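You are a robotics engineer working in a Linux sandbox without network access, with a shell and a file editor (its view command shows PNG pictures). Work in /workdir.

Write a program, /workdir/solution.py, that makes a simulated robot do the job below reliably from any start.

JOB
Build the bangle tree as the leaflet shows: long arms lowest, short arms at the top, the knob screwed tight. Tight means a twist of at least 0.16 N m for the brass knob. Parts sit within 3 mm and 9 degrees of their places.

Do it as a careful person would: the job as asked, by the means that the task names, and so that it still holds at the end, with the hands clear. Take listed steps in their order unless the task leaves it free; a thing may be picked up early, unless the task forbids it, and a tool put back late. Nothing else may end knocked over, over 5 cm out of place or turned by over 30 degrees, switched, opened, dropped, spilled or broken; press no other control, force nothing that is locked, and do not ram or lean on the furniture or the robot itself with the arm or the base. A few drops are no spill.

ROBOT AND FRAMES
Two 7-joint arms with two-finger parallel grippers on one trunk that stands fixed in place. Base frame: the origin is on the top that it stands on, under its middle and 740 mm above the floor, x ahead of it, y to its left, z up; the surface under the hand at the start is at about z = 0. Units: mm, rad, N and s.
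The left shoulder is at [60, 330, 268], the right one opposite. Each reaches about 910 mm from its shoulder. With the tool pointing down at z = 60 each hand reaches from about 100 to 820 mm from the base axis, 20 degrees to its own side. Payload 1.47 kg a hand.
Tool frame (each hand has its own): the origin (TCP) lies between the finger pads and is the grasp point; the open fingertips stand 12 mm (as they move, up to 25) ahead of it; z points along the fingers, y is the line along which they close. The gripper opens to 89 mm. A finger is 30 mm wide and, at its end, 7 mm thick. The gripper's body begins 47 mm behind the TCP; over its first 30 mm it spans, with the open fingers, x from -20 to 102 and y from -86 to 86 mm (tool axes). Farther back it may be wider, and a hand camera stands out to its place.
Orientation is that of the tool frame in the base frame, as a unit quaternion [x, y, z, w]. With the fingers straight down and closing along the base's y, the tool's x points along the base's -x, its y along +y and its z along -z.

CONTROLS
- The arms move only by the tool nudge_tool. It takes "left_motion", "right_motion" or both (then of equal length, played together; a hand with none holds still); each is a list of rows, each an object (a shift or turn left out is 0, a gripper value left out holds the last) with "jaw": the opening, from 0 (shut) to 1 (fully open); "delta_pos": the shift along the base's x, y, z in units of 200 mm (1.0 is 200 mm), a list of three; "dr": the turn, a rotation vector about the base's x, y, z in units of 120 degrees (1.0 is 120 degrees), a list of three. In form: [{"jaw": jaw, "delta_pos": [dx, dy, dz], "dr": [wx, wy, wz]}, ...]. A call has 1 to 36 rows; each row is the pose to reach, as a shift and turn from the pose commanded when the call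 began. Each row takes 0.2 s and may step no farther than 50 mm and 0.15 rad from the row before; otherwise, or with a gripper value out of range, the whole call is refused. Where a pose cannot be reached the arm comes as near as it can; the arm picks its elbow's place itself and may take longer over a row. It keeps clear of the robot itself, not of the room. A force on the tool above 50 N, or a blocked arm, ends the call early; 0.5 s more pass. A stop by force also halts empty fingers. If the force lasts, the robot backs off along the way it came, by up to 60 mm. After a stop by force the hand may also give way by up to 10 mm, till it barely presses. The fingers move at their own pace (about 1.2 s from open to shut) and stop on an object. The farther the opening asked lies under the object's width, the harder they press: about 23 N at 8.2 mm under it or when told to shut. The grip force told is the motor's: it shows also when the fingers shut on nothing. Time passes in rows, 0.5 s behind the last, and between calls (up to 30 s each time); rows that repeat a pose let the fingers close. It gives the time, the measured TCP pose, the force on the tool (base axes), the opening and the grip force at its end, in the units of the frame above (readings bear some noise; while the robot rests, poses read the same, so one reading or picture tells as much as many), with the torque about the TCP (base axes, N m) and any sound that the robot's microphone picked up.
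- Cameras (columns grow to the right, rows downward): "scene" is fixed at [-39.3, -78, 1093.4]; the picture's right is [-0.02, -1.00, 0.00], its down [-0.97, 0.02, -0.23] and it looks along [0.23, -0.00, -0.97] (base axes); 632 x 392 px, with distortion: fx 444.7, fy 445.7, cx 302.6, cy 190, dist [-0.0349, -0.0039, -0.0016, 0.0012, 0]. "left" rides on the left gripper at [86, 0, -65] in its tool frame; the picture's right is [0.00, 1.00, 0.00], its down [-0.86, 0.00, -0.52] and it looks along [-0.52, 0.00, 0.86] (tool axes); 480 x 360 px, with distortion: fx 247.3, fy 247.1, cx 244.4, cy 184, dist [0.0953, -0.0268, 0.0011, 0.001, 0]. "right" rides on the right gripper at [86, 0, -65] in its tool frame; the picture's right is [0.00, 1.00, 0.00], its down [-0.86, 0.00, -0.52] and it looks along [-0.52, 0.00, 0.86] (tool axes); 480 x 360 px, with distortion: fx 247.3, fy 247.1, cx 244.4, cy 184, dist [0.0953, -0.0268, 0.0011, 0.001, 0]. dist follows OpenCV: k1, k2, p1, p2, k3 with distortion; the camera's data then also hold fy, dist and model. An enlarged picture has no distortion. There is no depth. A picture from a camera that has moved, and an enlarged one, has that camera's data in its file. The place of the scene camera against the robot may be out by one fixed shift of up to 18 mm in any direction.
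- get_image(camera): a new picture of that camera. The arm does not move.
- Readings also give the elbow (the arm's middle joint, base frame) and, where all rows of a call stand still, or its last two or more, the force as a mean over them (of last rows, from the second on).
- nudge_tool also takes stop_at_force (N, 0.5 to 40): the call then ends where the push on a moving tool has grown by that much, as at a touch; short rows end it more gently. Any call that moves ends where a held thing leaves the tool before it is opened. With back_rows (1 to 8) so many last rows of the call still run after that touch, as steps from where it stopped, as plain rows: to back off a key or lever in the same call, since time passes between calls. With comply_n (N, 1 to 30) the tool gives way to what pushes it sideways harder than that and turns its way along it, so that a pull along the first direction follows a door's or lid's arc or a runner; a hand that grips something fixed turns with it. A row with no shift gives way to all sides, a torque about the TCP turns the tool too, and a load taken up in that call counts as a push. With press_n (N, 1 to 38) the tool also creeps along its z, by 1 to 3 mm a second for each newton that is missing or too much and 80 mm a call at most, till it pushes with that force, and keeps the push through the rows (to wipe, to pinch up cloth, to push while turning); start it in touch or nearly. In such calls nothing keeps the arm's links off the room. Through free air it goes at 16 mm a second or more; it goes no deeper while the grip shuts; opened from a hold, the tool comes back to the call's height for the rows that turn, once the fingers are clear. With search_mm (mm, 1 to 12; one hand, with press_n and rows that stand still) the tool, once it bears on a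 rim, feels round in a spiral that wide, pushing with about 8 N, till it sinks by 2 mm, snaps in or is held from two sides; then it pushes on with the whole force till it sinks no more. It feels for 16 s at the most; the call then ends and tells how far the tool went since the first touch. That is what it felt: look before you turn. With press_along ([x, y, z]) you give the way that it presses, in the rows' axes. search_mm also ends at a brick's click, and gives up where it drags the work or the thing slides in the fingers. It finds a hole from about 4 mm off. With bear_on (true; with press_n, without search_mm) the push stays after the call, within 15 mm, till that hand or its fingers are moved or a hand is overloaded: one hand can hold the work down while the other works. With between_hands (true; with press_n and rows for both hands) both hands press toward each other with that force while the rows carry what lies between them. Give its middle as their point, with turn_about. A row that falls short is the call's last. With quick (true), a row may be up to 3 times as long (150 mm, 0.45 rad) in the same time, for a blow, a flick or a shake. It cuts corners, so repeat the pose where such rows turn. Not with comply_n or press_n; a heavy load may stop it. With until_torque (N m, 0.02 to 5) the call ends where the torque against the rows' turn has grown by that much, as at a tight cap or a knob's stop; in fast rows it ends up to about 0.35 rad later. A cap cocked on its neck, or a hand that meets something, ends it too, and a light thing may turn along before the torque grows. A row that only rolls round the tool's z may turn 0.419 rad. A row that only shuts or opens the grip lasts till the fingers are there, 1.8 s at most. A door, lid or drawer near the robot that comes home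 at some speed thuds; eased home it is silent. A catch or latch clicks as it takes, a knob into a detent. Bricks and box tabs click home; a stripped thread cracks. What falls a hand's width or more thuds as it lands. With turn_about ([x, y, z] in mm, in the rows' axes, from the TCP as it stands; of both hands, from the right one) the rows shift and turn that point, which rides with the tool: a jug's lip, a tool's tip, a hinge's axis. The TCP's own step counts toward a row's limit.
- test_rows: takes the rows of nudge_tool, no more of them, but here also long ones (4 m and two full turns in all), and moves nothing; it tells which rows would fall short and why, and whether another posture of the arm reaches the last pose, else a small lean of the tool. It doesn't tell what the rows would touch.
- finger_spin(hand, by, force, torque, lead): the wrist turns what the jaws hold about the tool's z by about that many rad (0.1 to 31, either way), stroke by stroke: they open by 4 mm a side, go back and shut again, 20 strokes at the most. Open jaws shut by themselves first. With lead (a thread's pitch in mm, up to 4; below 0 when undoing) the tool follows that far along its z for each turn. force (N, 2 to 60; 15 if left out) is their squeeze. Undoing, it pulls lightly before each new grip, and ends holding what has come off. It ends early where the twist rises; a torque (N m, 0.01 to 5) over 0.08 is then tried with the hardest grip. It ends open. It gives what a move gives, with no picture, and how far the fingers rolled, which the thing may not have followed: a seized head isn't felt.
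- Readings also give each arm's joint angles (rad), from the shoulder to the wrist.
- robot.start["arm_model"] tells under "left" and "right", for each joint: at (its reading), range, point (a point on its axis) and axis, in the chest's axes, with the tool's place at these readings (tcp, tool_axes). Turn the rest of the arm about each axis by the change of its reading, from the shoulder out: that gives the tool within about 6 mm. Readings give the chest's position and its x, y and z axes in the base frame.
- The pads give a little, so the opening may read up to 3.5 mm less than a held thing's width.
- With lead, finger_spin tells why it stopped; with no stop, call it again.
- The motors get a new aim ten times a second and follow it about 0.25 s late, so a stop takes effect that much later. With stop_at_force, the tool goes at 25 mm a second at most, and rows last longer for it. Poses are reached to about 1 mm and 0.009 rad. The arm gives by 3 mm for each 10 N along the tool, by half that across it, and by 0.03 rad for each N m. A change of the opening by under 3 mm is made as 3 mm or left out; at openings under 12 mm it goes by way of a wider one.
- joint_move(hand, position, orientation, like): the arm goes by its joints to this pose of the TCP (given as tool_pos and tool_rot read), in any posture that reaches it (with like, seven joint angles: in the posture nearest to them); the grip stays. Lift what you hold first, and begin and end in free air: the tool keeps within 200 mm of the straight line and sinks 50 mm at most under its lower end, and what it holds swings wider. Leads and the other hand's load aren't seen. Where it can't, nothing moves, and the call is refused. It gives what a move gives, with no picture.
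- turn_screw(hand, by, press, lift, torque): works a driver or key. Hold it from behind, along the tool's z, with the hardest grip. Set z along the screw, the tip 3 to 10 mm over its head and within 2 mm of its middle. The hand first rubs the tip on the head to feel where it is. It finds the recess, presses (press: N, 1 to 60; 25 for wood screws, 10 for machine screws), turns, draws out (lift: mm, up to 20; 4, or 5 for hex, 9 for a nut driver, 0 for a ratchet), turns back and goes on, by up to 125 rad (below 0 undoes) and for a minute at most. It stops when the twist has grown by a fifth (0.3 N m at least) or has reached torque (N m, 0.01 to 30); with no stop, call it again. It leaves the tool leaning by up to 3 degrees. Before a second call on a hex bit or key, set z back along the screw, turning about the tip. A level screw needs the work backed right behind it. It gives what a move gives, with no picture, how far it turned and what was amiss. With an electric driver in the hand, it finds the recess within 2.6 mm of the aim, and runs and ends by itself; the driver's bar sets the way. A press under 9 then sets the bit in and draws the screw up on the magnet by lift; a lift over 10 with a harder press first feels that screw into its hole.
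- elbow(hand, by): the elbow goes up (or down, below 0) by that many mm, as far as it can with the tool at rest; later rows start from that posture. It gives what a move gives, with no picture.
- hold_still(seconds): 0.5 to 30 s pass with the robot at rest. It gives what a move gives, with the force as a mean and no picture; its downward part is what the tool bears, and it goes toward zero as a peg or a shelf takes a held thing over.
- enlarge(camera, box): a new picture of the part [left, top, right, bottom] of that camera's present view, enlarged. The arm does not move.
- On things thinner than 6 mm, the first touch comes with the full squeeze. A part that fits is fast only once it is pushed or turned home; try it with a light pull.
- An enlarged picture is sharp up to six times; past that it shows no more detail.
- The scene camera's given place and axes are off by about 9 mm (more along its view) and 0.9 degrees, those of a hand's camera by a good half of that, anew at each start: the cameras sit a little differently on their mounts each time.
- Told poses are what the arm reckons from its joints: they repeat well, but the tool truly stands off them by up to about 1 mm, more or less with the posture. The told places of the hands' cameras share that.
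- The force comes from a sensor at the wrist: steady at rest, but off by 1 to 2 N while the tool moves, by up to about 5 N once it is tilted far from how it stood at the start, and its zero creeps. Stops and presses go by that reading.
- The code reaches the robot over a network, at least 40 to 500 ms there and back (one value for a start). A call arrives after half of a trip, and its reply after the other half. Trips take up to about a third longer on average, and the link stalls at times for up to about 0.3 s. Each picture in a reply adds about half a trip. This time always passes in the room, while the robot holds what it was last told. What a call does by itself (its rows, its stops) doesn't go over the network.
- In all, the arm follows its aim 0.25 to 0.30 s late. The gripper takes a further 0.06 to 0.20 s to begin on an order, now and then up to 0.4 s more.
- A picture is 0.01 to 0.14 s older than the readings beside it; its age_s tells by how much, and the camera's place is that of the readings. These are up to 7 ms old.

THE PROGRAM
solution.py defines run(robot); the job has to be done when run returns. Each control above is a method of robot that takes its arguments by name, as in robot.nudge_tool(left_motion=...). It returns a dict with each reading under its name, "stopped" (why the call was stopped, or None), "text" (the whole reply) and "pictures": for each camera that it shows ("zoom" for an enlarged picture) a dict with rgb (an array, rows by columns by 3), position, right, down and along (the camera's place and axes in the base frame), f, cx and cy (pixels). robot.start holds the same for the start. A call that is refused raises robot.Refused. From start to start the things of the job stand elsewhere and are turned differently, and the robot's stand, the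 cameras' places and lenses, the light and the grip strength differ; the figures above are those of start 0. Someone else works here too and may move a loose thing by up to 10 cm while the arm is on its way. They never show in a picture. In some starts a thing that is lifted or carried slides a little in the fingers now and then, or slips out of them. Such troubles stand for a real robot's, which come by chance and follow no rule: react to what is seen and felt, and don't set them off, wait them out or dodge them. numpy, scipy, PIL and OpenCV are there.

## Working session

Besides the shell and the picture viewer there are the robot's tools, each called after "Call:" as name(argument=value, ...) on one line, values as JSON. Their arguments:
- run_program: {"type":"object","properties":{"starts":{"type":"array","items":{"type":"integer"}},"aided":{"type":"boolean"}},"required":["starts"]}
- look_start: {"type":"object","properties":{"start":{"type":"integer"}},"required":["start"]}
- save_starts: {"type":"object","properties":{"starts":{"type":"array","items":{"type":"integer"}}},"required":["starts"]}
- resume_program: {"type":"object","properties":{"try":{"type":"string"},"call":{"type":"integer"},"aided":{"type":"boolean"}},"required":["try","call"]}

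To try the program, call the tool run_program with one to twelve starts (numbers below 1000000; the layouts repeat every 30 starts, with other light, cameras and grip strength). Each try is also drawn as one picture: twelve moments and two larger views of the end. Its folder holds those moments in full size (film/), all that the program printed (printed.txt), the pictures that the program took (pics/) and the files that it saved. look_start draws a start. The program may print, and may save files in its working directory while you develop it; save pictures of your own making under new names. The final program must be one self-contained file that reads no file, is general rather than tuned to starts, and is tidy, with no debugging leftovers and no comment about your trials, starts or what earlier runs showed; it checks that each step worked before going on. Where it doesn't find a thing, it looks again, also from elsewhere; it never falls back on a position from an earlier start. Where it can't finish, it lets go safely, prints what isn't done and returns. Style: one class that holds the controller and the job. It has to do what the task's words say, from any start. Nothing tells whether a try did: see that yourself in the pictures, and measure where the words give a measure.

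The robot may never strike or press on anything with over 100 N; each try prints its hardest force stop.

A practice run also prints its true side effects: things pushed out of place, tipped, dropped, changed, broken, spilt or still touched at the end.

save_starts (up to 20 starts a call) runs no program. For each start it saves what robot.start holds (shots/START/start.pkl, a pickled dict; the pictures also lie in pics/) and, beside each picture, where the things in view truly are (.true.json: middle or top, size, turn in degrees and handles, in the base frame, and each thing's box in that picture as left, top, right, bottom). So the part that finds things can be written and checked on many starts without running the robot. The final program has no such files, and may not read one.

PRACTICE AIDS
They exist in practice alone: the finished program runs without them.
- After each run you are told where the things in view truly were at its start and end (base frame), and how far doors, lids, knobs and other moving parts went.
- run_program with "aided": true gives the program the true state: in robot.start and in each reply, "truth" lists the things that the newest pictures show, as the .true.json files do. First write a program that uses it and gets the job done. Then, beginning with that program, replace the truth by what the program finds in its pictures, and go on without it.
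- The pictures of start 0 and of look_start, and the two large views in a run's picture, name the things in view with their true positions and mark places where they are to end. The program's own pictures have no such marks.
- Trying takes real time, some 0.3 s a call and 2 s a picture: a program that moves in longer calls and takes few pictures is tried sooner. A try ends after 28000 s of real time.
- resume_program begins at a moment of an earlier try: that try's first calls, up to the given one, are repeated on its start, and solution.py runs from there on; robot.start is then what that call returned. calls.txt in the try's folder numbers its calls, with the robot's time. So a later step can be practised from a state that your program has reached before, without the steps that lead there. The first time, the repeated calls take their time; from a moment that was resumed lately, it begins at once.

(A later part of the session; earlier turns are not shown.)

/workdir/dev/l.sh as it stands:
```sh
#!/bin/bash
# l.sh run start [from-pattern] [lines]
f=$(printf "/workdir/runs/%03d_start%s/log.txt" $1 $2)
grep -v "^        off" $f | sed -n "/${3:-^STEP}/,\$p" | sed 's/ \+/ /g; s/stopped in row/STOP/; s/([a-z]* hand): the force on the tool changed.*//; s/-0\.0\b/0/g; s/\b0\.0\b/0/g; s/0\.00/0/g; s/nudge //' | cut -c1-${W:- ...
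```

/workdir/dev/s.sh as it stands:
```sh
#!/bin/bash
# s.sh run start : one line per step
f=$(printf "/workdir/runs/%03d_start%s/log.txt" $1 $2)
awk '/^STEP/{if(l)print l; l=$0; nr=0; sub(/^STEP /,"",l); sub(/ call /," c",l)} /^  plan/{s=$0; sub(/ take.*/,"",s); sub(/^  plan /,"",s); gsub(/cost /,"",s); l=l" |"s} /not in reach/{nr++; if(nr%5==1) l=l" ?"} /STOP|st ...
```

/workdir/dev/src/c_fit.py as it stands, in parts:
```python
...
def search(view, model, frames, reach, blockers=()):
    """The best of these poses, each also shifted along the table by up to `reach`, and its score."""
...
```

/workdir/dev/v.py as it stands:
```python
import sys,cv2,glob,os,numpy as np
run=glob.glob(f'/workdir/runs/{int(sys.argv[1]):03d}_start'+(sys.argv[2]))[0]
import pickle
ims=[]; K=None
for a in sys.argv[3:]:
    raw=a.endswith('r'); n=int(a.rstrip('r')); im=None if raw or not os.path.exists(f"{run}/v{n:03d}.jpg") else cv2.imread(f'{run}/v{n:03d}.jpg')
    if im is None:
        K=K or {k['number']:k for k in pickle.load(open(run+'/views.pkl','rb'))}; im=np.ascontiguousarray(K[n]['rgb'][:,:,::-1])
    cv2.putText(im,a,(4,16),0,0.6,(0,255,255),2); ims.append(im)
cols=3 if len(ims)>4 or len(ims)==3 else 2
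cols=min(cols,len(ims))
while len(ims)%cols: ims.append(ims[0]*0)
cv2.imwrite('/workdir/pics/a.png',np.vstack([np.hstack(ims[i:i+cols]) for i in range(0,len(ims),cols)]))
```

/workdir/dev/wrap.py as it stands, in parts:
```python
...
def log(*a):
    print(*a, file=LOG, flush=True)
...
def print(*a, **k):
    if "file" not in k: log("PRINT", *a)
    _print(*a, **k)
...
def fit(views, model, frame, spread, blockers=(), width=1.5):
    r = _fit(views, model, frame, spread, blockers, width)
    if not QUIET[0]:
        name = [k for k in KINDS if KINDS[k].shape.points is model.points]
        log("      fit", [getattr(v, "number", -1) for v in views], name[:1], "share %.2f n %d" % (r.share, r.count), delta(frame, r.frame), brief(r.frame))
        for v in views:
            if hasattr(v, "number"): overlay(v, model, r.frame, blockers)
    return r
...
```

View /workdir/pics/a.png

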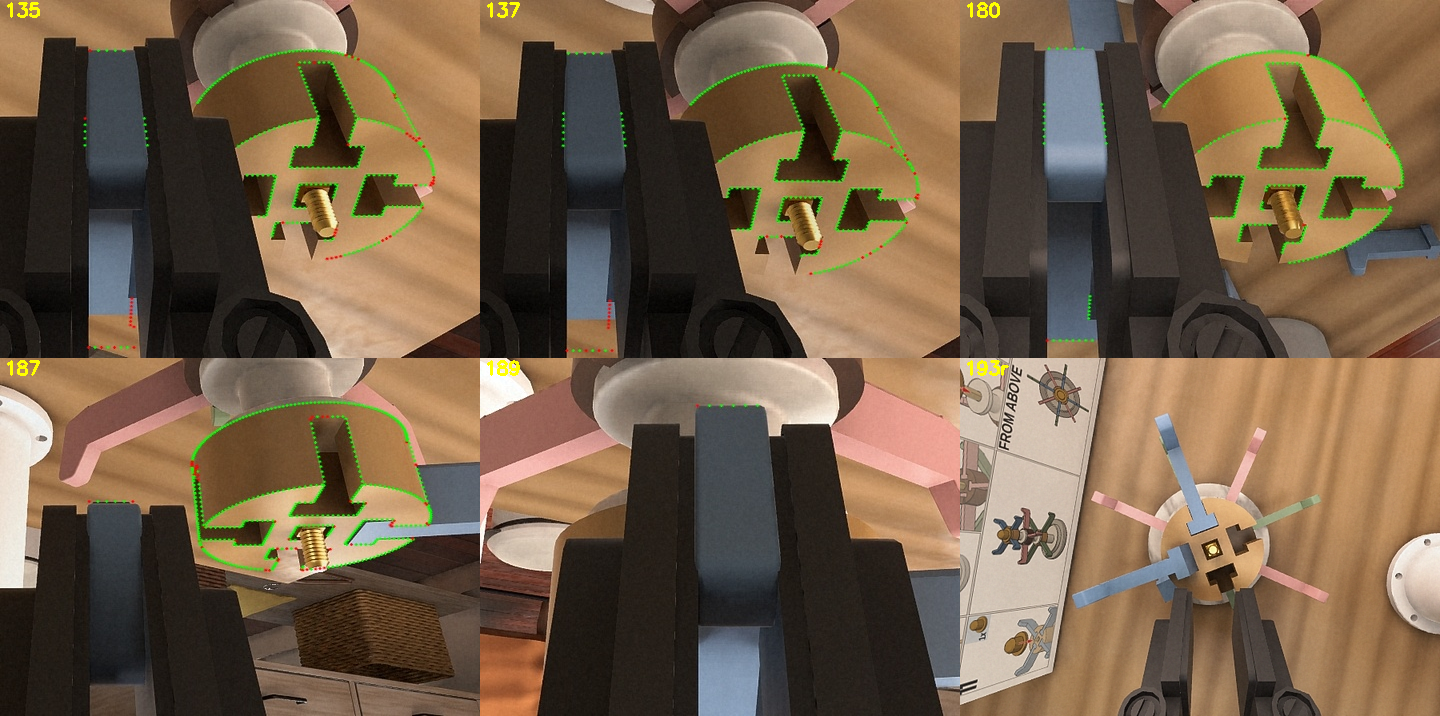

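```bash
cd /workdir && W=130 dev/l.sh 27 19 "fit \[191\]" 400 | sed 's/j3.* e [0-9]*//' | head -44; python3 dev/v.py 27 19 191 192 196 198 199 200
```

```text
 fit [191] ['foot'] share 0.71 n 109 (0.11 -1.25 0.64|-0.06 0.02 0) [356.0 -330.7 0.6|122.8 0 -0.1]
 fit [191] ['pale hub'] share 0.80 n 224 (-0.14 -0.02 0.11|0.13 0.08 0.17) [355.2 -330.1 164.1|30.8 0.1 0.1]
 fit [191] ['short arm'] share 0.35 n 62 (-0.58 -0.34 0.53|1.21 1.07 1.33) [392.8 -308.3 167.8|32.0 4.1 1.3]
 t1767.7 r 9 [350.5 -322.5 279.4|-59.6 -18.1 179.9] F [ 1. -0.1 -1.5] o 17.2  
 fit [192] ['foot'] share 0.82 n 74 (-1.22 0.03 0.37|0 0.02 0) [356.7 -330.7 0.4|122.8 0 0]
 fit [192] ['pale hub'] share 0.76 n 293 (-0.28 0.05 0.67|-0.16 -0.04 -0.26) [355.8 -330.1 164.7|30.6 0 -0.2]
 fit [192] ['short arm'] share 0.73 n 136 (-1.04 1.61 1.95|-0.23 2.46 -3.94) [392.2 -306.8 169.2|26.7 5.4 -0.5]
 t1772.7 r 8 [349.3 -291.7 240.3|-80.3 -31.2 -179.6] F [ 0.8 0. -1.2] o 17.2  
 fit [193] ['foot'] share 0.78 n 62 (-0.51 0.16 0.56|-0.23 0.09 -0) [356.8 -331.2 0.6|122.8 0.1 -0.2]
 t1776.6 r 3 [348.8 -292.0 259.5|-80.0 -30.7 -179.9] F [ 0.9 0. -1.4] o 17.2  
 fit [194, 195] [] share 0.76 n 803 (-0.87 -0.20 0.29|-0.14 0.29 -0.26) [356.4 -330.8 0.3|122.5 0.3 -0.1]
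 t1786.4 r 9 [367.0 -348.6 277.3|-59.8 -5.1 180.0] F [ 0.8 0.2 -1.5] o 17.2  
 fit [196] ['foot'] share 0.80 n 123 (0.33 0.88 0.17|0.13 -0.01 0) [356.7 -331.0 0.2|122.5 0 0.1]
 fit [196] ['pale hub'] share 0.79 n 350 (-0.55 0.35 0.85|-0.01 0.31 0.43) [355.4 -330.3 164.9|30.7 0.3 0]
 fit [196] ['short arm'] share 0.34 n 52 (0.37 0.65 -0.45|1.59 2.18 1.70) [394.5 -307.4 167.6|32.1 2.2 1.6]
 t1789.6 r 1 [366.5 -348.5 277.7|-59.7 -5.2 180.0] F [ 0.9 0.1 -1.5] o 17.2  
 t1794.0 r 17 [415.6 -294.3 232.4|30.3 22.6 179.7] F [ 0.9 0. -1.1] o 17.2  
 t1796.5 r 8 [416.0 -295.3 202.3|30.1 22.6 179.8] F [ 0.9 0. -1. ] o 17.2  
 t1798.1 r 1 [415.5 -294.9 202.2|30.2 22.6 -180.0] F [ 0. 1.7 -0.9] o 8.0  
PRINT Setback: the short arm isn't in its place
 t1800.5 r 7 [415.5 -295.8 269.6|30.3 22.7 180.0] F [ 1.1 0. -1.8] o 8.0  
 t1805.1 r 16 [376.2 -541.1 244.3|-51.5 22.6 -179.6] F [ 1.1 0.1 -1.5] o 8.0  
 t1813.3 r 36 [375.3 -540.0 68.0|-51.8 22.6 -179.9] F [ 1. -0.3 -1. ] o 8.0  heard: thud
 t1814.9 r 3 [375.4 -540.3 53.4|-51.8 22.6 -179.9] F [ 0.7 -0.3 -1.2] o 8.0  
 t1818.5 r 11 [375.5 -539.5 33.9|-51.8 22.6 -179.9] F [ 0.7 -0.4 -0.6] o 8.0  STOP 11 
 t1819.7 r 1 [375.5 -539.5 33.8|-51.8 22.6 -179.9] F [ 0.8 -0.2 -1.2] o 17.2  
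 t1821.3 r 3 [375.4 -539.8 64.2|-51.8 22.6 -180.0] F [ 0.9 -0.1 -1.5] o 17.2  
 t1822.8 r 1 [375.4 -539.7 64.0|-51.8 22.6 -179.9] F [ 1.1 -0.2 -1.2] o 14.4  
 t1827.2 r 15 [348.5 -291.3 240.0|-80.3 -31.2 179.9] F [ 1. -0.1 -1.6] o 14.4  
 fit [197] ['foot'] share 0.82 n 71 (-0.21 -0.22 0.11|-0.21 0.47 0) [357.0 -331.1 0.1|122.5 0.5 -0.2]
 t1831.0 r 3 [349.2 -291.7 260.3|-80.2 -31.0 179.9] F [ 1.1 0. -1.7] o 14.4  
 fit [198, 199] [] share 0.32 n 280 (0.87 -0.34 -0.03|-0.18 -0.23 -0.73) [356.5 -331.0 0|77.8 -0.2 -0.2]
PRINT Setback: the foot isn't where it was
 t1838.8 r 1 [348.9 -291.7 260.2|-80.2 -31.0 179.9] F [ 1. -0.1 -1.6] o 14.4  
 t1840.7 r 3 [350.1 -291.5 239.5|-79.7 -31.0 179.9] F [ 0.9 0. -1.8] o 14.4  
 fit [200] ['foot'] share 0.82 n 71 (-1.65 -0.48 0.40|-0.22 0.46 0) [357.0 -330.9 0.4|122.5 0.5 -0.2]
 t1844.5 r 3 [350.3 -291.7 260.0|-79.8 -31.0 -180.0] F [ 1.4 -0.1 -1.8] o 14.4  
 fit [201, 202] [] share 0.32 n 280 (0.77 -0.54 -0.02|-0.04 -0.28 -0.95) [356.7 -331.1 0|77.6 -0.3 0]
PRINT Setback: the foot isn't where it was
 t1851.8 r 3 [350.4 -292.0 269.8|-79.8 -31.0 -180.0] F [ 1.2 0.1 -2.1] o 14.4  
 t1852.7 r 1 [350.4 -291.9 269.7|-79.8 -31.0 -180.0] F [ 1.1 0.1 -1.9] o 14.4  
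 t1855.5 r 7 [350.5 -291.8 239.7|-80.4 -31.0 -180.0] F [ 1.2 -0.1 -1.5] o 14.4  
 fit [203] ['foot'] share 0.83 n 72 (-0.77 -0.97 0.05|-0.23 0.47 -0) [356.9 -331.0 0.1|122.5 0.5 -0.2]
 t1859.5 r 3 [349.8 -291.5 259.4|-80.1 -30.9 -179.9] F [ 1.3 -0.2 -1.5] o 14.4  
```

View /workdir/pics/a.png

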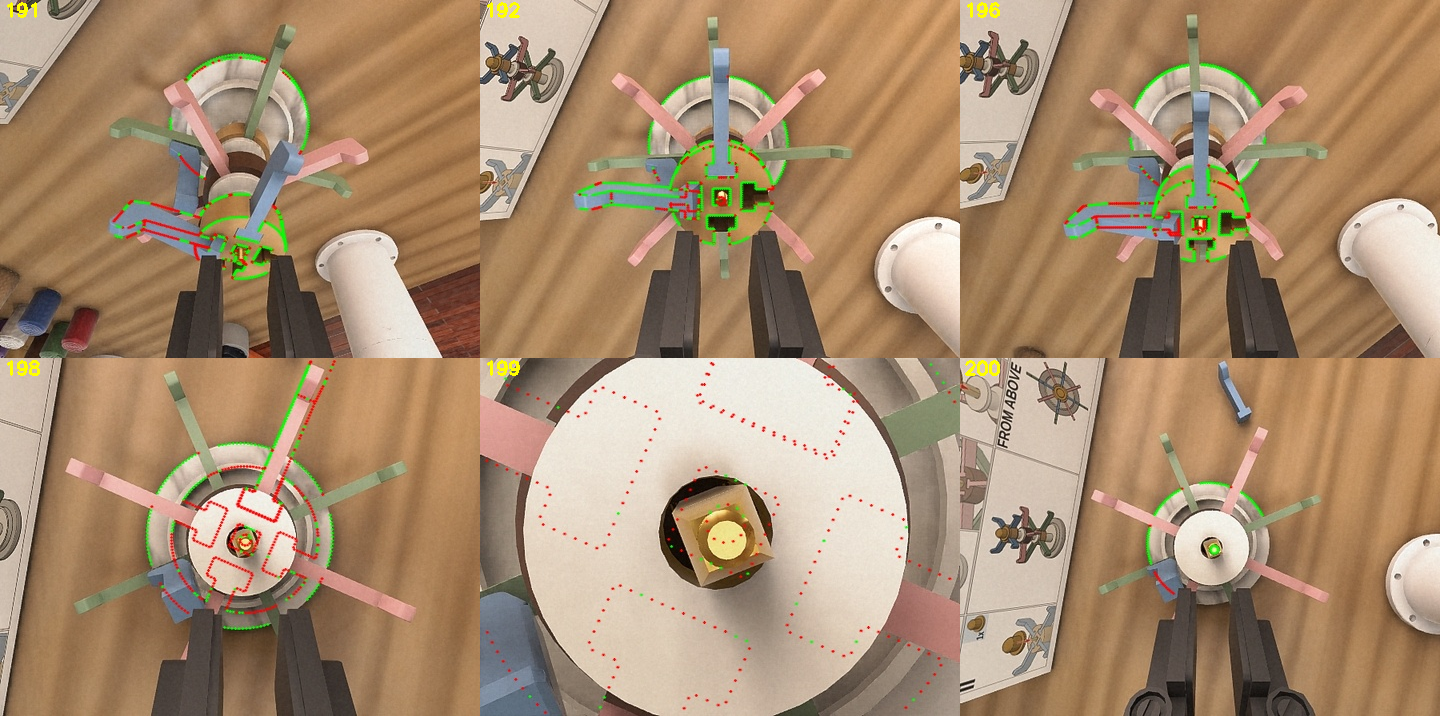

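```bash
cd /workdir && cat > dev/armstat.py <<'E'
import sys,re,glob,numpy as np
num=r'(-?[\d.]+)'
for n in sys.argv[1:]:
  for f in sorted(glob.glob('/workdir/runs/%03d_start*/log.txt'%int(n))):
    for step in open(f).read().split('\nSTEP ')[1:]:
        m=re.search(r'plan (\w+) arm (\w+) fit.*give \[\S+ \S+ (\S+)\|(\S+) (\S+)',step)
        if not m or 'arm' not in step.split('\n')[0]: continue
        z0=float(m.group(3)); fits=re.findall(r"fit \[(\d+)\] \['\w+ arm'\] share (\S+) n (\d+) \((\S+) (\S+) (\S+)\|(\S+) (\S+) (\S+)\) \[\S+ \S+ (\S+)\|\S+ (\S+)",step)
        if len(fits)<3: continue
        stops=[float(x)-z0 for x in re.findall(r'nudge \d+ \[\S+ \S+ (\S+)\|.*stopped in row',step)]
        print(f.split('/')[3][9:].ljust(2),m.group(1)[0],m.group(2)[0],'L%3.0f'%float(m.group(5)),'|',' '.join('%s:%.1f/%s z%+.1f p%+.1f'%(a[0],float(a[1]),a[2],float(a[5]),float(a[7])) for a in fits[1:2]),'|',' '.join('%.1f/%s z%+.1f p%+.1f'%(float(a[1]),a[2],float(a[5]),float(a[7])) for a in fits[3:4]),'| end %.1f z%+.1f p%s'%(float(fits[-1][1]),float(fits[-1][5]),fits[-1][10]),'|',' '.join('%.0f'%s for s in stops))
E
python3 dev/armstat.py 27 | awk '{print}' | cut -c1-125
```

```text
1  l r L 12 | 27:0.9/92 z+0.4 p-0.2 | 0.7/82 z-2.5 p-2.4 | end 0.9 z-1.0 p3.1 | 
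1  l r L-30 | 34:0.8/99 z-0.6 p-0.4 | 0.9/47 z-0.5 p-0.7 | end 0.9 z+0.6 p4.0 | 17 1
1  l r L 12 | 41:0.9/90 z+0.3 p-0.4 | 0.9/75 z-0.6 p-0.5 | end 0.9 z-0.7 p2.2 | 
1  l r L 12 | 48:0.8/101 z+0.2 p-0.3 | 0.8/84 z+0.1 p-0.3 | end 0.9 z-0.2 p2.3 | -0
1  m r L  0 | 63:0.7/79 z+0.0 p-0.1 | 0.7/63 z-2.2 p-2.5 | end 0.8 z+0.8 p4.0 | 
1  m l L  0 | 70:0.9/68 z+0.2 p-0.5 | 0.9/48 z+0.2 p+0.2 | end 0.9 z+0.2 p2.1 | 
1  m l L  0 | 77:0.8/105 z+0.4 p-0.9 | 0.0/0 z+0.0 p+0.0 | end 0.9 z+0.8 p4.2 | 
16 l r L 12 | 32:0.9/107 z+0.1 p-0.2 | 0.9/98 z-0.1 p+0.1 | end 0.9 z-0.3 p3.7 | 
16 l r L 12 | 39:0.8/108 z+0.3 p-0.3 | 0.8/97 z+0.0 p+0.3 | end 0.9 z-0.5 p4.5 | 
16 l r L 12 | 46:0.8/94 z+0.5 p-0.2 | 0.9/99 z+0.1 p+0.5 | end 0.9 z-0.9 p3.3 | 
16 l r L 24 | 54:0.9/96 z-0.1 p-0.0 | 0.9/91 z-0.6 p-0.7 | end 0.9 z-0.2 p2.4 | 
16 m r L  0 | 69:0.7/64 z+0.2 p-0.5 | 0.9/62 z-0.2 p-0.1 | end 0.9 z+0.3 p4.2 | 
16 m r L  0 | 81:0.8/69 z-1.6 p-1.2 | 0.9/64 z-0.0 p+0.1 | end 0.9 z-0.3 p2.6 | 
16 m l L  0 | 88:0.9/65 z+0.4 p-0.6 | 0.9/55 z-0.8 p-1.0 | end 1.0 z-0.2 p2.4 | 
16 m l L  0 | 95:0.8/112 z-0.5 p-0.0 | 0.0/0 z+0.0 p-0.0 | end 0.9 z+0.8 p3.4 | 
16 s r L  0 | 110:0.8/32 z+0.3 p-0.3 | 0.8/27 z+0.4 p+0.9 | end 0.9 z+0.6 p2.7 | 
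16 s r L  0 | 124:0.8/117 z+1.4 p-0.0 | 0.9/56 z-0.7 p+0.7 | end 0.9 z-0.2 p3.6 | -1
16 s l L  0 | 132:1.0/43 z-0.2 p-0.7 | 1.0/36 z+0.0 p+0.3 | end 1.0 z-0.4 p2.5 | 
16 s r L  0 | 140:0.8/118 z-0.1 p-0.3 | 0.7/19 z-0.1 p+1.0 | end 0.9 z+0.1 p3.5 | 
18 l r L 12 | 36:1.0/87 z+0.2 p-0.3 | 0.6/47 z-0.8 p+3.2 | end 0.9 z+0.4 p2.2 | 
18 l r L 12 | 43:0.8/79 z+0.4 p-0.4 | 0.5/47 z-1.1 p+2.7 | end 1.0 z-0.4 p3.4 | 
18 l r L 12 | 50:0.9/77 z+0.1 p-0.4 | 0.8/57 z-0.2 p-0.1 | end 0.9 z-0.3 p2.2 | 0
18 l r L-30 | 79:0.8/87 z-0.3 p-0.1 | 1.0/39 z+0.0 p-0.4 | end 0.9 z+0.2 p3.7 | 0
18 m r L  0 | 99:0.9/68 z-0.2 p-0.3 | 1.0/59 z-0.6 p-0.8 | end 0.9 z-0.1 p3.8 | 
18 m r L 12 | 108:0.8/58 z+0.2 p-0.2 | 0.9/59 z+1.3 p+1.9 | end 0.9 z+0.2 p3.6 | 16
18 m r L  0 | 123:0.9/115 z-0.2 p-0.1 | 0.0/0 z+0.0 p+0.0 | end 0.9 z+0.5 p3.4 | 
18 m r L  0 | 132:0.9/105 z-0.7 p+0.1 | 0.0/0 z+0.0 p-0.0 | end 0.9 z+0.3 p3.4 | 0
18 s r L  0 | 147:0.9/25 z+0.3 p-0.4 | 1.0/21 z+0.8 p+1.6 | end 1.0 z-0.3 p2.4 | -0
18 s r L  0 | 154:0.9/33 z+0.3 p-0.4 | 0.8/34 z-0.1 p+0.3 | end 1.0 z-0.2 p2.5 | 1
18 s r L  0 | 161:1.0/30 z-0.1 p-0.6 | 1.0/23 z+0.5 p+0.9 | end 0.9 z+0.2 p4.3 | -0
18 s r L-15 | 168:0.9/105 z+0.9 p-0.1 | 0.9/36 z-1.1 p-1.4 | end 0.9 z-0.3 p3.3 | -1
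19 l r L 12 | 61:0.9/99 z+1.1 p-0.8 | 0.9/117 z+0.0 p-0.0 | end 0.9 z-0.4 p3.6 | 
19 l r L 12 | 68:0.9/106 z+0.8 p-0.4 | 1.0/118 z+0.4 p+0.4 | end 0.9 z-1.1 p3.0 | 
19 l r L 12 | 75:0.9/102 z+0.8 p-0.4 | 0.9/114 z-0.1 p-0.0 | end 0.9 z+0.6 p3.0 | 
19 l r L 12 | 85:0.9/108 z+0.6 p-0.6 | 0.9/232 z+0.2 p-0.5 | end 0.9 z+0.2 p3.5 | 0
19 m r L  0 | 99:0.8/68 z+0.4 p-0.6 | 0.8/66 z+0.0 p+0.1 | end 0.9 z+0.2 p2.8 | 
19 m r L  0 | 106:0.9/122 z-3.0 p-2.3 | 0.0/0 z+0.0 p+0.0 | end 0.9 z+0.7 p3.2 | 
19 m r L 12 | 113:0.8/80 z+0.8 p-0.4 | 0.9/81 z+0.2 p+0.4 | end 0.9 z+0.3 p3.6 | 
19 m r L 12 | 120:0.9/107 z+0.2 p-0.1 | 0.0/0 z+0.0 p+0.0 | end 0.9 z+0.2 p3.3 | 15 -1
19 s r L  0 | 135:0.5/16 z+1.4 p+0.8 | 0.6/21 z+0.2 p+0.5 | end 0.1 z+0.3 p-0.3 | 12 12 12 10 11 10 10 10 9 14 10 7
19 s r L  0 | 180:1.0/33 z+0.7 p-0.4 | 1.0/19 z+0.1 p+0.1 | end 0.9 z-0.4 p3.1 | 
19 s r L 24 | 187:0.7/4 z-0.6 p+0.5 | 0.8/5 z-1.1 p+0.8 | end 0.3 z-0.5 p2.2 | 1 -166
2  l r L 12 | 35:0.6/74 z+0.6 p-0.7 | 0.6/71 z-0.1 p-0.1 | end 0.9 z-0.8 p2.3 | 
2  l r L 12 | 42:0.7/97 z+0.2 p-0.2 | 0.7/91 z+0.3 p+0.6 | end 0.9 z-0.6 p3.4 | 
2  l r L 12 | 49:0.7/90 z+0.4 p-0.4 | 0.6/72 z-0.1 p-0.2 | end 1.0 z-0.3 p2.5 | 
2  l r L-30 | 57:0.7/79 z-3.5 p+0.5 | 0.9/232 z+0.3 p-0.2 | end 0.9 z+0.3 p3.8 | -0
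2  m r L  0 | 71:0.8/73 z+0.9 p-0.8 | 0.5/59 z+0.9 p+0.9 | end 0.9 z+0.2 p3.0 | 
2  m r L  0 | 78:0.5/51 z+0.4 p-0.8 | 0.6/77 z+1.1 p+1.3 | end 0.9 z+0.1 p3.8 | 
2  m l L  0 | 86:0.8/79 z+0.5 p-0.5 | 0.8/66 z-1.1 p-1.2 | end 0.9 z+0.4 p3.1 | 
2  m l L  0 | 94:0.9/125 z-0.1 p+0.1 | 0.0/0 z+0.0 p-0.0 | end 0.9 z+0.4 p3.5 | 
2  s l L  0 | 109:0.9/133 z-0.8 p-0.3 | 0.7/42 z+0.1 p+1.0 | end 0.9 z+0.6 p2.7 | 
2  s l L 12 | 116:0.8/47 z+0.5 p-0.1 | 0.9/41 z+0.1 p+0.4 | end 0.9 z-0.5 p2.0 | 
2  s l L 12 | 123:0.9/66 z+0.0 p-0.8 | 0.9/52 z-0.6 p-0.8 | end 0.9 z-0.3 p3.2 | 
2  s l L  0 | 131:0.8/74 z+0.0 p-0.5 | 0.7/56 z+0.6 p+1.7 | end 0.9 z-0.6 p3.0 | 
28 l r L 12 | 30:0.9/88 z+0.3 p-0.2 | 0.9/88 z-2.2 p-2.0 | end 0.9 z-0.2 p2.6 | 
28 l r L 12 | 42:0.8/82 z-0.9 p+3.2 | 0.6/62 z-1.6 p+1.6 | end 0.9 z-0.5 p3.2 | 4
28 l l L 12 | 49:0.7/87 z+0.1 p-0.1 | 0.8/84 z-1.4 p-1.3 | end 0.9 z+0.1 p2.6 | 
28 l l L 12 | 56:0.8/104 z+0.3 p-0.3 | 0.7/74 z-1.1 p-1.0 | end 0.9 z-1.1 p3.3 | 
28 m l L  0 | 71:0.6/67 z-0.9 p-0.5 | 0.6/55 z-2.4 p-2.9 | end 0.9 z+0.2 p3.5 | 3
28 m l L 12 | 78:0.8/120 z-2.8 p-0.5 | 0.0/0 z+0.0 p+0.0 | end 0.9 z+0.2 p2.9 | 
28 m l L 24 | 85:0.8/50 z-1.5 p-0.4 | 0.7/43 z-0.8 p+0.5 | end 0.9 z+0.5 p3.3 | 4
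28 m l L  0 | 92:0.8/137 z-1.1 p+0.2 | 0.0/0 z+0.0 p+0.0 | end 0.9 z+0.2 p3.1 | -0
28 s l L  0 | 107:0.9/63 z+0.3 p-0.8 | 0.8/46 z-0.1 p+0.0 | end 0.9 z-0.2 p3.1 | 
28 s l L 12 | 114:0.8/51 z+0.2 p+0.2 | 0.8/36 z-0.0 p+0.3 | end 0.9 z+0.3 p2.3 | -1
28 s l L-30 | 122:0.9/103 z-0.5 p+0.6 | 0.9/136 z+0.5 p+1.3 | end 0.9 z+0.5 p3.3 | -1
28 s l L  0 | 130:0.7/64 z-0.1 p-0.3 | 0.7/55 z+0.7 p+1.5 | end 0.9 z+0.9 p2.1 | 
4  l r L 12 | 31:0.9/109 z+0.8 p-0.6 | 0.8/90 z-1.2 p-1.3 | end 0.9 z-0.4 p2.4 | 
4  l l L 12 | 38:0.9/107 z+0.5 p-0.3 | 0.7/119 z-2.2 p-1.9 | end 0.9 z-0.2 p4.2 | 
4  l l L 24 | 45:0.9/115 z+0.3 p+0.0 | 0.9/117 z-0.2 p-0.2 | end 0.9 z-0.0 p2.6 | 0
4  l l L-30 | 53:0.9/77 z+0.7 p-0.2 |  | end 0.2 z-2.4 p-1.8 | -1 -61
4  l l L-30 | 61:0.8/146 z+0.2 p-1.6 | 0.8/197 z-0.1 p+0.5 | end 0.8 z-0.1 p3.4 | 
4  m l L  0 | 75:0.7/115 z-0.1 p-0.4 | 0.8/104 z-2.7 p-2.9 | end 1.0 z-0.4 p1.9 | 
4  m l L  0 | 82:0.7/121 z+0.3 p-0.6 | 0.8/115 z-3.5 p-4.1 | end 0.9 z+0.4 p3.5 | 16
4  m l L 24 | 89:0.9/44 z+0.3 p-0.2 | 0.8/53 z+0.4 p+0.4 | end 0.9 z+0.7 p3.7 | 0
4  m l L  0 | 97:0.9/135 z-0.5 p+0.0 | 0.0/0 z+0.0 p-0.0 | end 0.9 z+0.3 p3.0 | 
4  s l L 12 | 112:0.9/20 z-0.2 p-0.9 | 0.8/5 z-0.0 p-0.0 | end 1.0 z-0.1 p2.8 | 15 15
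4  s l L 12 | 119:0.9/104 z-0.7 p+0.2 | 0.7/51 z-2.0 p-1.5 | end 0.9 z+0.5 p3.4 | 
4  s l L  0 | 127:0.9/47 z+0.9 p+0.2 | 0.8/32 z+0.4 p+0.7 | end 0.9 z+0.1 p2.1 | 
4  s l L 24 | 135:0.9/92 z-0.1 p-0.2 | 0.9/6 z+0.1 p+0.1 | end 0.8 z+0.5 p3.7 | -1
5  l r L 12 | 28:0.8/95 z+0.2 p-1.0 | 0.8/89 z-2.0 p-2.1 | end 0.9 z-0.9 p4.6 | 
5  l r L 12 | 35:0.9/110 z+0.3 p-0.3 | 0.9/100 z+0.1 p+0.0 | end 0.9 z-0.6 p4.2 | 
5  l r L 12 | 42:0.9/111 z+1.5 p-1.1 | 0.8/89 z-1.4 p-1.4 | end 0.9 z-0.0 p3.6 | 17 17 16 17 18 18 15
5  l r L-30 | 52:0.9/87 z-0.9 p+0.7 | 0.9/35 z+1.2 p-0.0 | end 0.9 z-0.5 p3.6 | 1
5  m l L  0 | 67:0.9/72 z+0.1 p-1.0 | 0.9/54 z-0.4 p-0.5 | end 0.9 z+0.4 p3.3 | 
5  m l L 12 | 74:0.7/63 z+1.5 p+1.3 | 0.7/63 z+1.6 p+1.9 | end 0.8 z+1.1 p3.6 | 
5  m l L 12 | 81:0.9/121 z-1.8 p+0.1 | 0.0/0 z+0.0 p-0.0 | end 0.8 z+0.7 p3.1 | -0
5  m l L-30 | 88:0.8/88 z-0.1 p+1.0 | 0.9/89 z+1.4 p+1.1 | end 0.9 z+0.1 p2.7 | 
5  s l L 24 | 103:0.7/4 z-0.0 p+0.0 | 1.0/6 z+0.0 p-0.0 | end 0.9 z+0.6 p2.1 | 
5  s l L 24 | 110:1.0/6 z-0.0 p+0.0 | 0.8/5 z-0.2 p+0.2 | end 0.9 z-0.1 p3.5 | 17 17 16 16 15 16 16 14 15 16 16 16 15 15
5  s l L  0 | 120:0.7/24 z-0.1 p-0.5 | 0.7/22 z+0.8 p+1.4 | end 0.9 z-0.3 p3.6 | 
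5  s l L  0 | 129:0.9/28 z-0.3 p-2.2 | 1.0/14 z-0.4 p+0.4 | end 0.9 z+0.3 p0.9 | 16 16 16 15 15 15 13 9
6  l r L 12 | 28:0.8/76 z+0.4 p-0.3 | 0.7/62 z+0.7 p+1.5 | end 0.9 z-0.5 p2.9 | 
6  l r L 12 | 35:0.7/65 z+0.6 p-0.4 | 0.7/50 z-1.0 p-1.0 | end 0.9 z-1.1 p4.5 | 
6  l l L-30 | 43:0.8/80 z-0.3 p-0.5 | 0.7/40 z+1.0 p+0.4 | end 0.8 z-0.4 p3.8 | 
6  l r L 12 | 51:0.8/71 z+0.2 p-1.1 | 0.8/58 z-0.6 p-0.3 | end 0.9 z-0.5 p1.8 | 18 18 17 18 18 18 18 16 -0
6  m r L  0 | 66:0.8/100 z-0.5 p+0.4 | 0.0/0 z+0.0 p-0.0 | end 0.9 z+0.8 p3.4 | 0
6  m l L -0 | 73:0.9/69 z+0.3 p-0.7 | 0.9/54 z-1.1 p-1.4 | end 0.9 z+0.0 p2.6 | 
6  m l L  0 | 80:0.7/57 z+0.4 p-0.6 | 0.8/48 z-0.6 p-0.8 | end 0.9 z+0.7 p3.9 | 
6  m l L  0 | 88:0.9/118 z-0.9 p+0.1 | 0.0/0 z+0.0 p+0.0 | end 0.9 z-0.6 p3.4 | 0
6  s l L 24 | 105:0.8/5 z+0.2 p-0.2 | 0.8/5 z+0.0 p-0.0 | end 0.9 z+0.5 p1.9 | 
6  s l L 12 | 112:0.9/110 z-0.9 p+0.1 | 0.8/34 z+0.4 p+1.9 | end 1.0 z-0.8 p3.7 | 
6  s l L-30 | 120:0.9/73 z+0.1 p-0.6 | 0.8/26 z-0.2 p-0.6 | end 0.9 z+0.9 p4.8 | -1
6  s l L  0 | 129:1.0/43 z+0.1 p-0.3 | 1.0/28 z+0.3 p+0.6 | end 1.0 z-0.2 p3.6 | 
```

```bash
cd /workdir && f(){ W=120 dev/l.sh 27 $1 "fit \[$2\]" $3 | sed 's/j3.* e [0-9]*//; s/ o 8.*STOP/ STOP/; s/ o 8.*//' | grep -E "fit|STOP|[lr] 1[0-9] |[lr] [4-9] "; echo; }; f 5 40 36;  f 6 49 42; f 5 127 40
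```

```text
 fit [40] ['long arm'] share 0.94 n 208 (-0.05 0.27 -0.09|0 -0.04 0.14) [319.8 253.9 -0.1|-4.8 0 0]
 t399.3 r 7 [321.6 253.3 30.2|-4.8 12.0 179.9] F [-0.3 -0.1 0.9] o 22.0  
 t406.6 r 19 [272.5 -115.5 239.8|-92.4 12.2 -179.9] F [-0.2 -0.3 0.5]
 fit [41] [] share 0.78 n 640 (0.70 0.71 0.48|0.32 0.59 -1.58) [274.6 -52.0 0.5|87.7 0.6 0.3]
 t410.1 r 5 [272.5 -116.2 131.0|-92.4 12.3 -179.9] F [ 0.3 -0.5 0.8]
 t411.8 r 4 [327.9 -118.2 130.9|-92.4 11.7 179.9] F [ 0.3 -0.1 0.6]
 fit [42] ['long arm'] share 0.93 n 111 (-0.07 -0.42 1.52|0.01 -1.06 -0.02) [327.5 -117.9 101.7|-92.4 -1.5 -0.1]
 t415.4 r 5 [217.9 -113.7 130.1|-92.5 12.1 -180.0] F [ 0.3 -0.2 0.8]
 fit [43] ['long arm'] share 0.80 n 96 (-0 -0.01 0|0 0.01 -0.07) [217.4 -113.2 101.4|-92.7 -0.9 0]
 fit [42, 43] ['pale hub'] share 0.87 n 644 (1.64 0.61 0.41|0.21 0.25 0.12) [274.7 -51.0 56.4|87.7 0.3 0.2]
 t418.6 r 4 [273.1 -114.8 126.0|-92.6 12.9 180.0] F [ 0.3 -0.6 0.7]
 t422.9 r 14 [272.5 -114.4 107.2|-92.1 12.8 179.9] F [ 0. -0.3 1.3] STOP 4 
 t425.7 r 14 [272.6 -114.5 107.3|-92.1 12.8 179.9] F [ 0. -0.8 2.3] STOP 4 
 t428.4 r 14 [272.5 -115.7 106.2|-92.1 12.7 179.9] F [ 0.1 -1.2 0.6] STOP 4 
 t434.2 r 14 [273.2 -113.7 107.3|-92.1 12.7 179.9] F [ 0.2 -0.6 1.9] STOP 4 
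 t436.9 r 14 [273.2 -113.4 107.5|-92.1 12.8 179.9] F [ 0.2 -0.7 1.9] STOP 4 
 t439.5 r 14 [272.6 -113.7 107.4|-92.1 12.9 179.8] F [0.4 0.2 1.6] STOP 4 
 t445.9 r 15 [273.0 -116.1 105.0|-92.1 13.1 179.8] F [ 0.1 -1.4 0.4] STOP 6 
 t450.3 r 12 [273.1 -116.0 93.3|-92.1 13.2 179.7] F [ 0.3 -0.7 0.2]

 fit [49] ['long arm'] share 0.89 n 196 (1.28 -0.06 0.96|0.01 -0.03 -0.07) [342.1 138.5 1.0|-1.9 0 0]
 t520.0 r 8 [344.4 138.0 29.8|-2.2 12.3 179.8] F [-0.3 -0.2 0.2] o 22.0  
 fit [50] [] share 0.61 n 653 (-0.68 -0.71 -0.11|-0.18 0.01 -0.18) [331.0 -56.5 -0.1|-2.2 0 -0.2]
 t529.8 r 5 [328.4 -121.1 129.9|-92.4 12.1 180.0] F [-0.1 -0.7 0.4] o 7.9  
 t531.3 r 4 [384.1 -122.3 129.7|-92.4 12.1 180.0] F [-0.4 -0.8 0.3] o 7.9  
 fit [51] ['long arm'] share 0.80 n 71 (-0.03 -0.32 0.16|-0 -1.14 -0.09) [384.3 -120.0 100.4|-91.9 -1.1 0]
 t534.2 r 5 [274.0 -118.8 129.6|-91.8 12.1 -180.0] F [-0.2 -0.9 0.3] o 7.9  
 fit [52] ['long arm'] share 0.78 n 67 (-0.03 0.05 0.04|0 0.08 -0.04) [273.7 -116.6 100.1|-91.9 -1.1 0]
 fit [51, 52] ['pale hub'] share 0.86 n 523 (0.28 0.63 -0.06|-0.05 -0.12 0.07) [331.1 -55.5 55.9|88.0 -0.1 -0.1]
 t537.1 r 4 [329.7 -121.1 125.1|-91.6 13.6 -179.8] F [-0.4 -0.9 0.4] o 7.9  
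 t540.4 r 14 [329.7 -121.2 107.5|-91.9 13.3 179.6] F [-0.4 -1.3 1.3] o 7.9  STOP 3 
 t542.6 r 14 [329.4 -121.4 107.5|-91.9 13.3 179.6] F [-0.5 -1.1 1. ] o 7.9  STOP 3 
 t545.0 r 14 [329.3 -121.6 107.3|-91.8 13.6 179.8] F [-0.5 -0.9 1.1] o 7.9  STOP 4 
 t549.7 r 14 [329.2 -119.8 107.6|-91.7 13.1 -180.0] F [-0.5 -1.1 0.9] o 7.9  STOP 3 
 t551.9 r 14 [329.5 -119.7 107.7|-91.7 13.1 -180.0] F [-0.4 -1.1 1. ] o 7.9  STOP 4 
 t554.0 r 14 [329.5 -120.5 107.8|-91.7 13.1 -180.0] F [-0.3 -0.9 0.9] o 7.9  STOP 3 
 t558.8 r 14 [329.8 -121.4 107.5|-91.7 13.1 -180.0] F [-0.4 -1.3 1.2] o 7.9  STOP 3 
 t561.1 r 14 [329.1 -122.4 105.9|-91.7 13.0 -179.9] F [-0.4 -1.6 0.3] o 7.9  STOP 4 
 t565.3 r 13 [329.2 -122.5 92.8|-91.7 13.1 -180.0] F [-0.1 -0.9 0.6] o 7.9  
 t567.1 r 5 [329.7 -122.7 89.7|-91.7 13.3 -180.0] F [-0.4 -1.1 1.9] o 7.9  STOP 5 
 fit [53] ['long arm'] share 0.81 n 58 (-0.02 0.01 -0.57|0 -0.28 0) [329.6 -119.6 59.9|-91.9 -0.3 0]
 fit [54] [] share 0.45 n 260 (-0.29 -0.25 -1.58|-0.07 -0.33 0.22) [331.4 -56.0 -1.6|-1.8 -0.3 -0.1]

 fit [127] ['short arm'] share 0.87 n 191 (1.88 -0.01 1.79|0.02 -0.01 -0.26) [323.2 179.6 1.8|-52.6 0 0]
 t1380.0 l 8 [332.8 167.1 27.4|-52.9 0 180.0] F [-1.3 1. -0.1] o 22.4  
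 fit [128] [] share 0.67 n 246 (0.36 -0.77 -1.75|-0.05 0.10 0.08) [275.4 -52.5 -1.7|89.4 0.1 0]
 t1391.8 l 4 [214.9 -107.5 233.3|179.7 0.3 -179.9] F [-1.3 0.9 -0.5]
 fit [129] ['short arm'] share 0.90 n 28 (-0 -0.41 -0.33|0 -2.21 -0) [231.1 -106.8 207.5|179.5 -1.8 0.1]
 t1395.2 l 5 [215.1 2.8 233.8|180.0 0 180.0] F [-1.2 1. -0.6]
 fit [130] ['short arm'] share 0.97 n 30 (-0 -0.01 0.01|-0 0.04 0) [230.6 2.8 208.2|180.0 -2.3 0]
 fit [129, 130] ['pale hub'] share 0.90 n 522 (0.75 -1.53 -0.38|-0 -0.07 -0.40) [276.1 -52.1 163.6|89.3 -0.1 0]
 t1398.5 l 4 [215.4 -52.0 229.3|179.4 2.0 -179.9] F [-1.3 0.9 -0.6]
 t1402.8 l 14 [215.7 -52.0 210.9|179.4 2.8 180.0] F [-1.1 1.1 -0.4] STOP 5 
 t1405.4 l 14 [215.4 -51.6 211.3|179.3 2.3 179.9] F [-1.5 1. -0.4] STOP 4 
 t1408.2 l 14 [215.8 -51.8 210.9|179.3 2.3 179.9] F [-1.1 1. -0.8] STOP 4 
 t1414.1 l 14 [215.8 -52.3 210.3|179.2 2.4 179.9] F [-1.2 1.2 -0.7] STOP 4 
 t1416.9 l 13 [216.8 -52.4 210.3|179.3 2.2 -179.8] F [-1.5 0.9 -0.7] STOP 4 
 t1419.6 l 13 [216.6 -52.5 209.8|179.3 2.2 -179.9] F [-1.3 1. -0.5] STOP 4 
 t1425.8 l 14 [214.0 -52.4 208.6|179.2 2.1 179.8] F [-2. 0.9 -0.2] STOP 6 
 t1429.2 l 12 [214.0 -52.1 204.2|179.3 2.0 179.8] F [-2. 1.1 -0.9] STOP 7 
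 t1432.8 l 8 [213.7 -51.9 196.6|179.2 2.1 179.8] F [-1.5 0.8 0.3]
 t1434.6 l 5 [213.5 -52.2 192.7|179.3 2.2 179.8] F [-1.6 0.8 1.4]
 fit [131] ['short arm'] share 1.00 n 14 (0 0.11 -0.39|-0 0.43 -0) [230.5 -51.8 166.5|179.3 0.4 -0.2]
```

```bash
cd /workdir && dev/s.sh 27 1 | sed -n '13,20p'; W=200 dev/l.sh 27 1 "^STEP 11" 400 | sed 's/j3.* e [0-9]*//' | grep -E "fit.*medium|PRINT|STEP|plan|reach" | head -24
```

```text
10 medium arm t 769.5 c533 |medium arm left fit 1.6
11 medium arm t 837.0 c585 |medium arm left move 8.8 !!the medium arm isn't where it was
11 medium arm t 885.4 c611 ? ? ? |medium arm left move 10.7 !!the medium arm isn't where it was
11 medium arm t 952.9 c659 ? |medium arm left move 10.7 !!the medium arm isn't where it was
11 medium arm t 1013.7 c691 ? |medium arm left move 11.4 !!there is no way past the camera's pole
11 medium arm t 1061.5 c723 !!no way was found to bring a medium arm to its place
11 medium arm t 1106.7 c744 !!no way was found to bring a medium arm to its place
11 medium arm t 1145.1 c765 !!no way was found to bring a medium arm to its place
STEP 11 medium arm t 837.0 call 585
 plan medium arm left move cost 8.8 take [43.9 100.7 34.6|-81.9 14.2 161.4] give [379.9 161.5 36.0|12.8 15.0 180.0]
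 fit [83] ['medium arm'] share 0.41 n 113 (0.39 -0.60 0.51|-0.05 0 1.65) [42.3 96.3 0.5|-71.5 0 -0.1]
PRINT Setback: the medium arm isn't where it was
STEP 11 medium arm t 885.4 call 611
 not in reach l 8 [385.9 161.7 36.9|13.0 30.0 180.0] left hand would fall short: row 6, 7, 8 (row 6: joint 2, 7 at its end (1 is at the shoulder); short by 36.0 mm and 1.414 rad; another posture of th
 not in reach l 7 [305.9 141.7 36.9|13.0 30.0 180.0] left hand would fall short: row 5, 6, 7 (row 5: joint 2, 7 at its end (1 is at the shoulder); short by 38.0 mm and 1.449 rad; another posture of th
 not in reach l 8 [383.0 165.3 36.9|58.0 30.0 180.0] left hand would fall short: row 6, 7, 8 (row 6: joint 2, 7 at its end (1 is at the shoulder); short by 29.0 mm and 1.065 rad; another posture of th
 not in reach l 8 [362.5 156.3 36.9|13.0 30.0 180.0] left hand would fall short: row 6, 7, 8 (row 6: joint 2, 7 at its end (1 is at the shoulder); short by 35.0 mm and 1.379 rad; another posture of th
 not in reach l 7 [282.5 136.3 36.9|13.0 30.0 180.0] left hand would fall short: row 6, 7 (row 6: joint 2, 7 at its end (1 is at the shoulder); short by 27.0 mm and 0.89 rad; another posture of the ar
 not in reach l 8 [385.3 157.0 36.9|-32.0 30.0 180.0] left hand would fall short: row 7, 8 (row 7: the arm would meet the robot's body; short by 47.0 mm and 1.728 rad; another posture of the arm reach
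 not in reach l 7 [303.0 145.3 36.9|58.0 30.0 180.0] left hand would fall short: row 5, 6, 7 (row 5: joint 2, 7 at its end (1 is at the shoulder); short by 32.0 mm and 1.204 rad; another posture of th
 not in reach l 7 [299.9 141.5 36.0|13.0 15.0 180.0] left hand would fall short: row 5, 6, 7 (row 5: joint 2, 7 at its end (1 is at the shoulder); short by 32.0 mm and 1.344 rad; another posture of th
 not in reach l 8 [370.2 145.0 36.9|58.0 30.0 180.0] left hand would fall short: row 6, 7, 8 (row 6: joint 2, 7 at its end (1 is at the shoulder); short by 28.0 mm and 1.03 rad; another posture of the
 not in reach l 8 [378.9 161.0 36.0|58.0 15.0 180.0] left hand would fall short: row 6, 7, 8 (row 6: joint 2, 7 at its end (1 is at the shoulder); short by 24.0 mm and 0.908 rad; another posture of th
 not in reach l 8 [365.0 169.8 36.9|-32.0 30.0 180.0] left hand would fall short: row 7, 8 (row 7: the arm would meet the robot's body; short by 44.0 mm and 1.606 rad; another posture of the arm reach
 plan medium arm left move cost 10.7 take [41.7 101.1 34.6|-81.8 14.2 161.4] give [201.1 59.0 36.0|-122.0 15.0 -180.0]
 fit [88] ['medium arm'] share 0.28 n 80 (0.29 -0.22 -0.88|-0 -0 -0.08) [33.2 106.1 -0.9|106.9 0 0]
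PRINT Setback: the medium arm isn't where it was
STEP 11 medium arm t 952.9 call 659
 not in reach l 7 [285.0 149.8 36.9|-32.1 30.0 180.0] left hand would fall short: row 6, 7 (row 6: joint 2, 7 at its end (1 is at the shoulder); short by 37.0 mm and 1.326 rad; another posture of the 
 not in reach l 9 [445.9 201.7 36.9|12.9 30.0 180.0] left hand would fall short: row 2, 3, 4, 7, 8, 9 (row 2: the arm would meet the robot's body; short by 47.0 mm and 1.1 rad; another posture of the 
 not in reach l 3 [42.0 95.1 35.9|-87.2 28.4 159.4] left hand would fall short: row 2, 3 (row 2: the arm would meet the robot's body; short by 47.0 mm and 1.1 rad; another posture of the arm reaches t
 not in reach l 7 [290.2 125.0 36.9|57.9 30.0 180.0] left hand would fall short: row 5, 6, 7 (row 5: joint 2, 7 at its end (1 is at the shoulder); short by 29.0 mm and 1.187 rad; another posture of th
```

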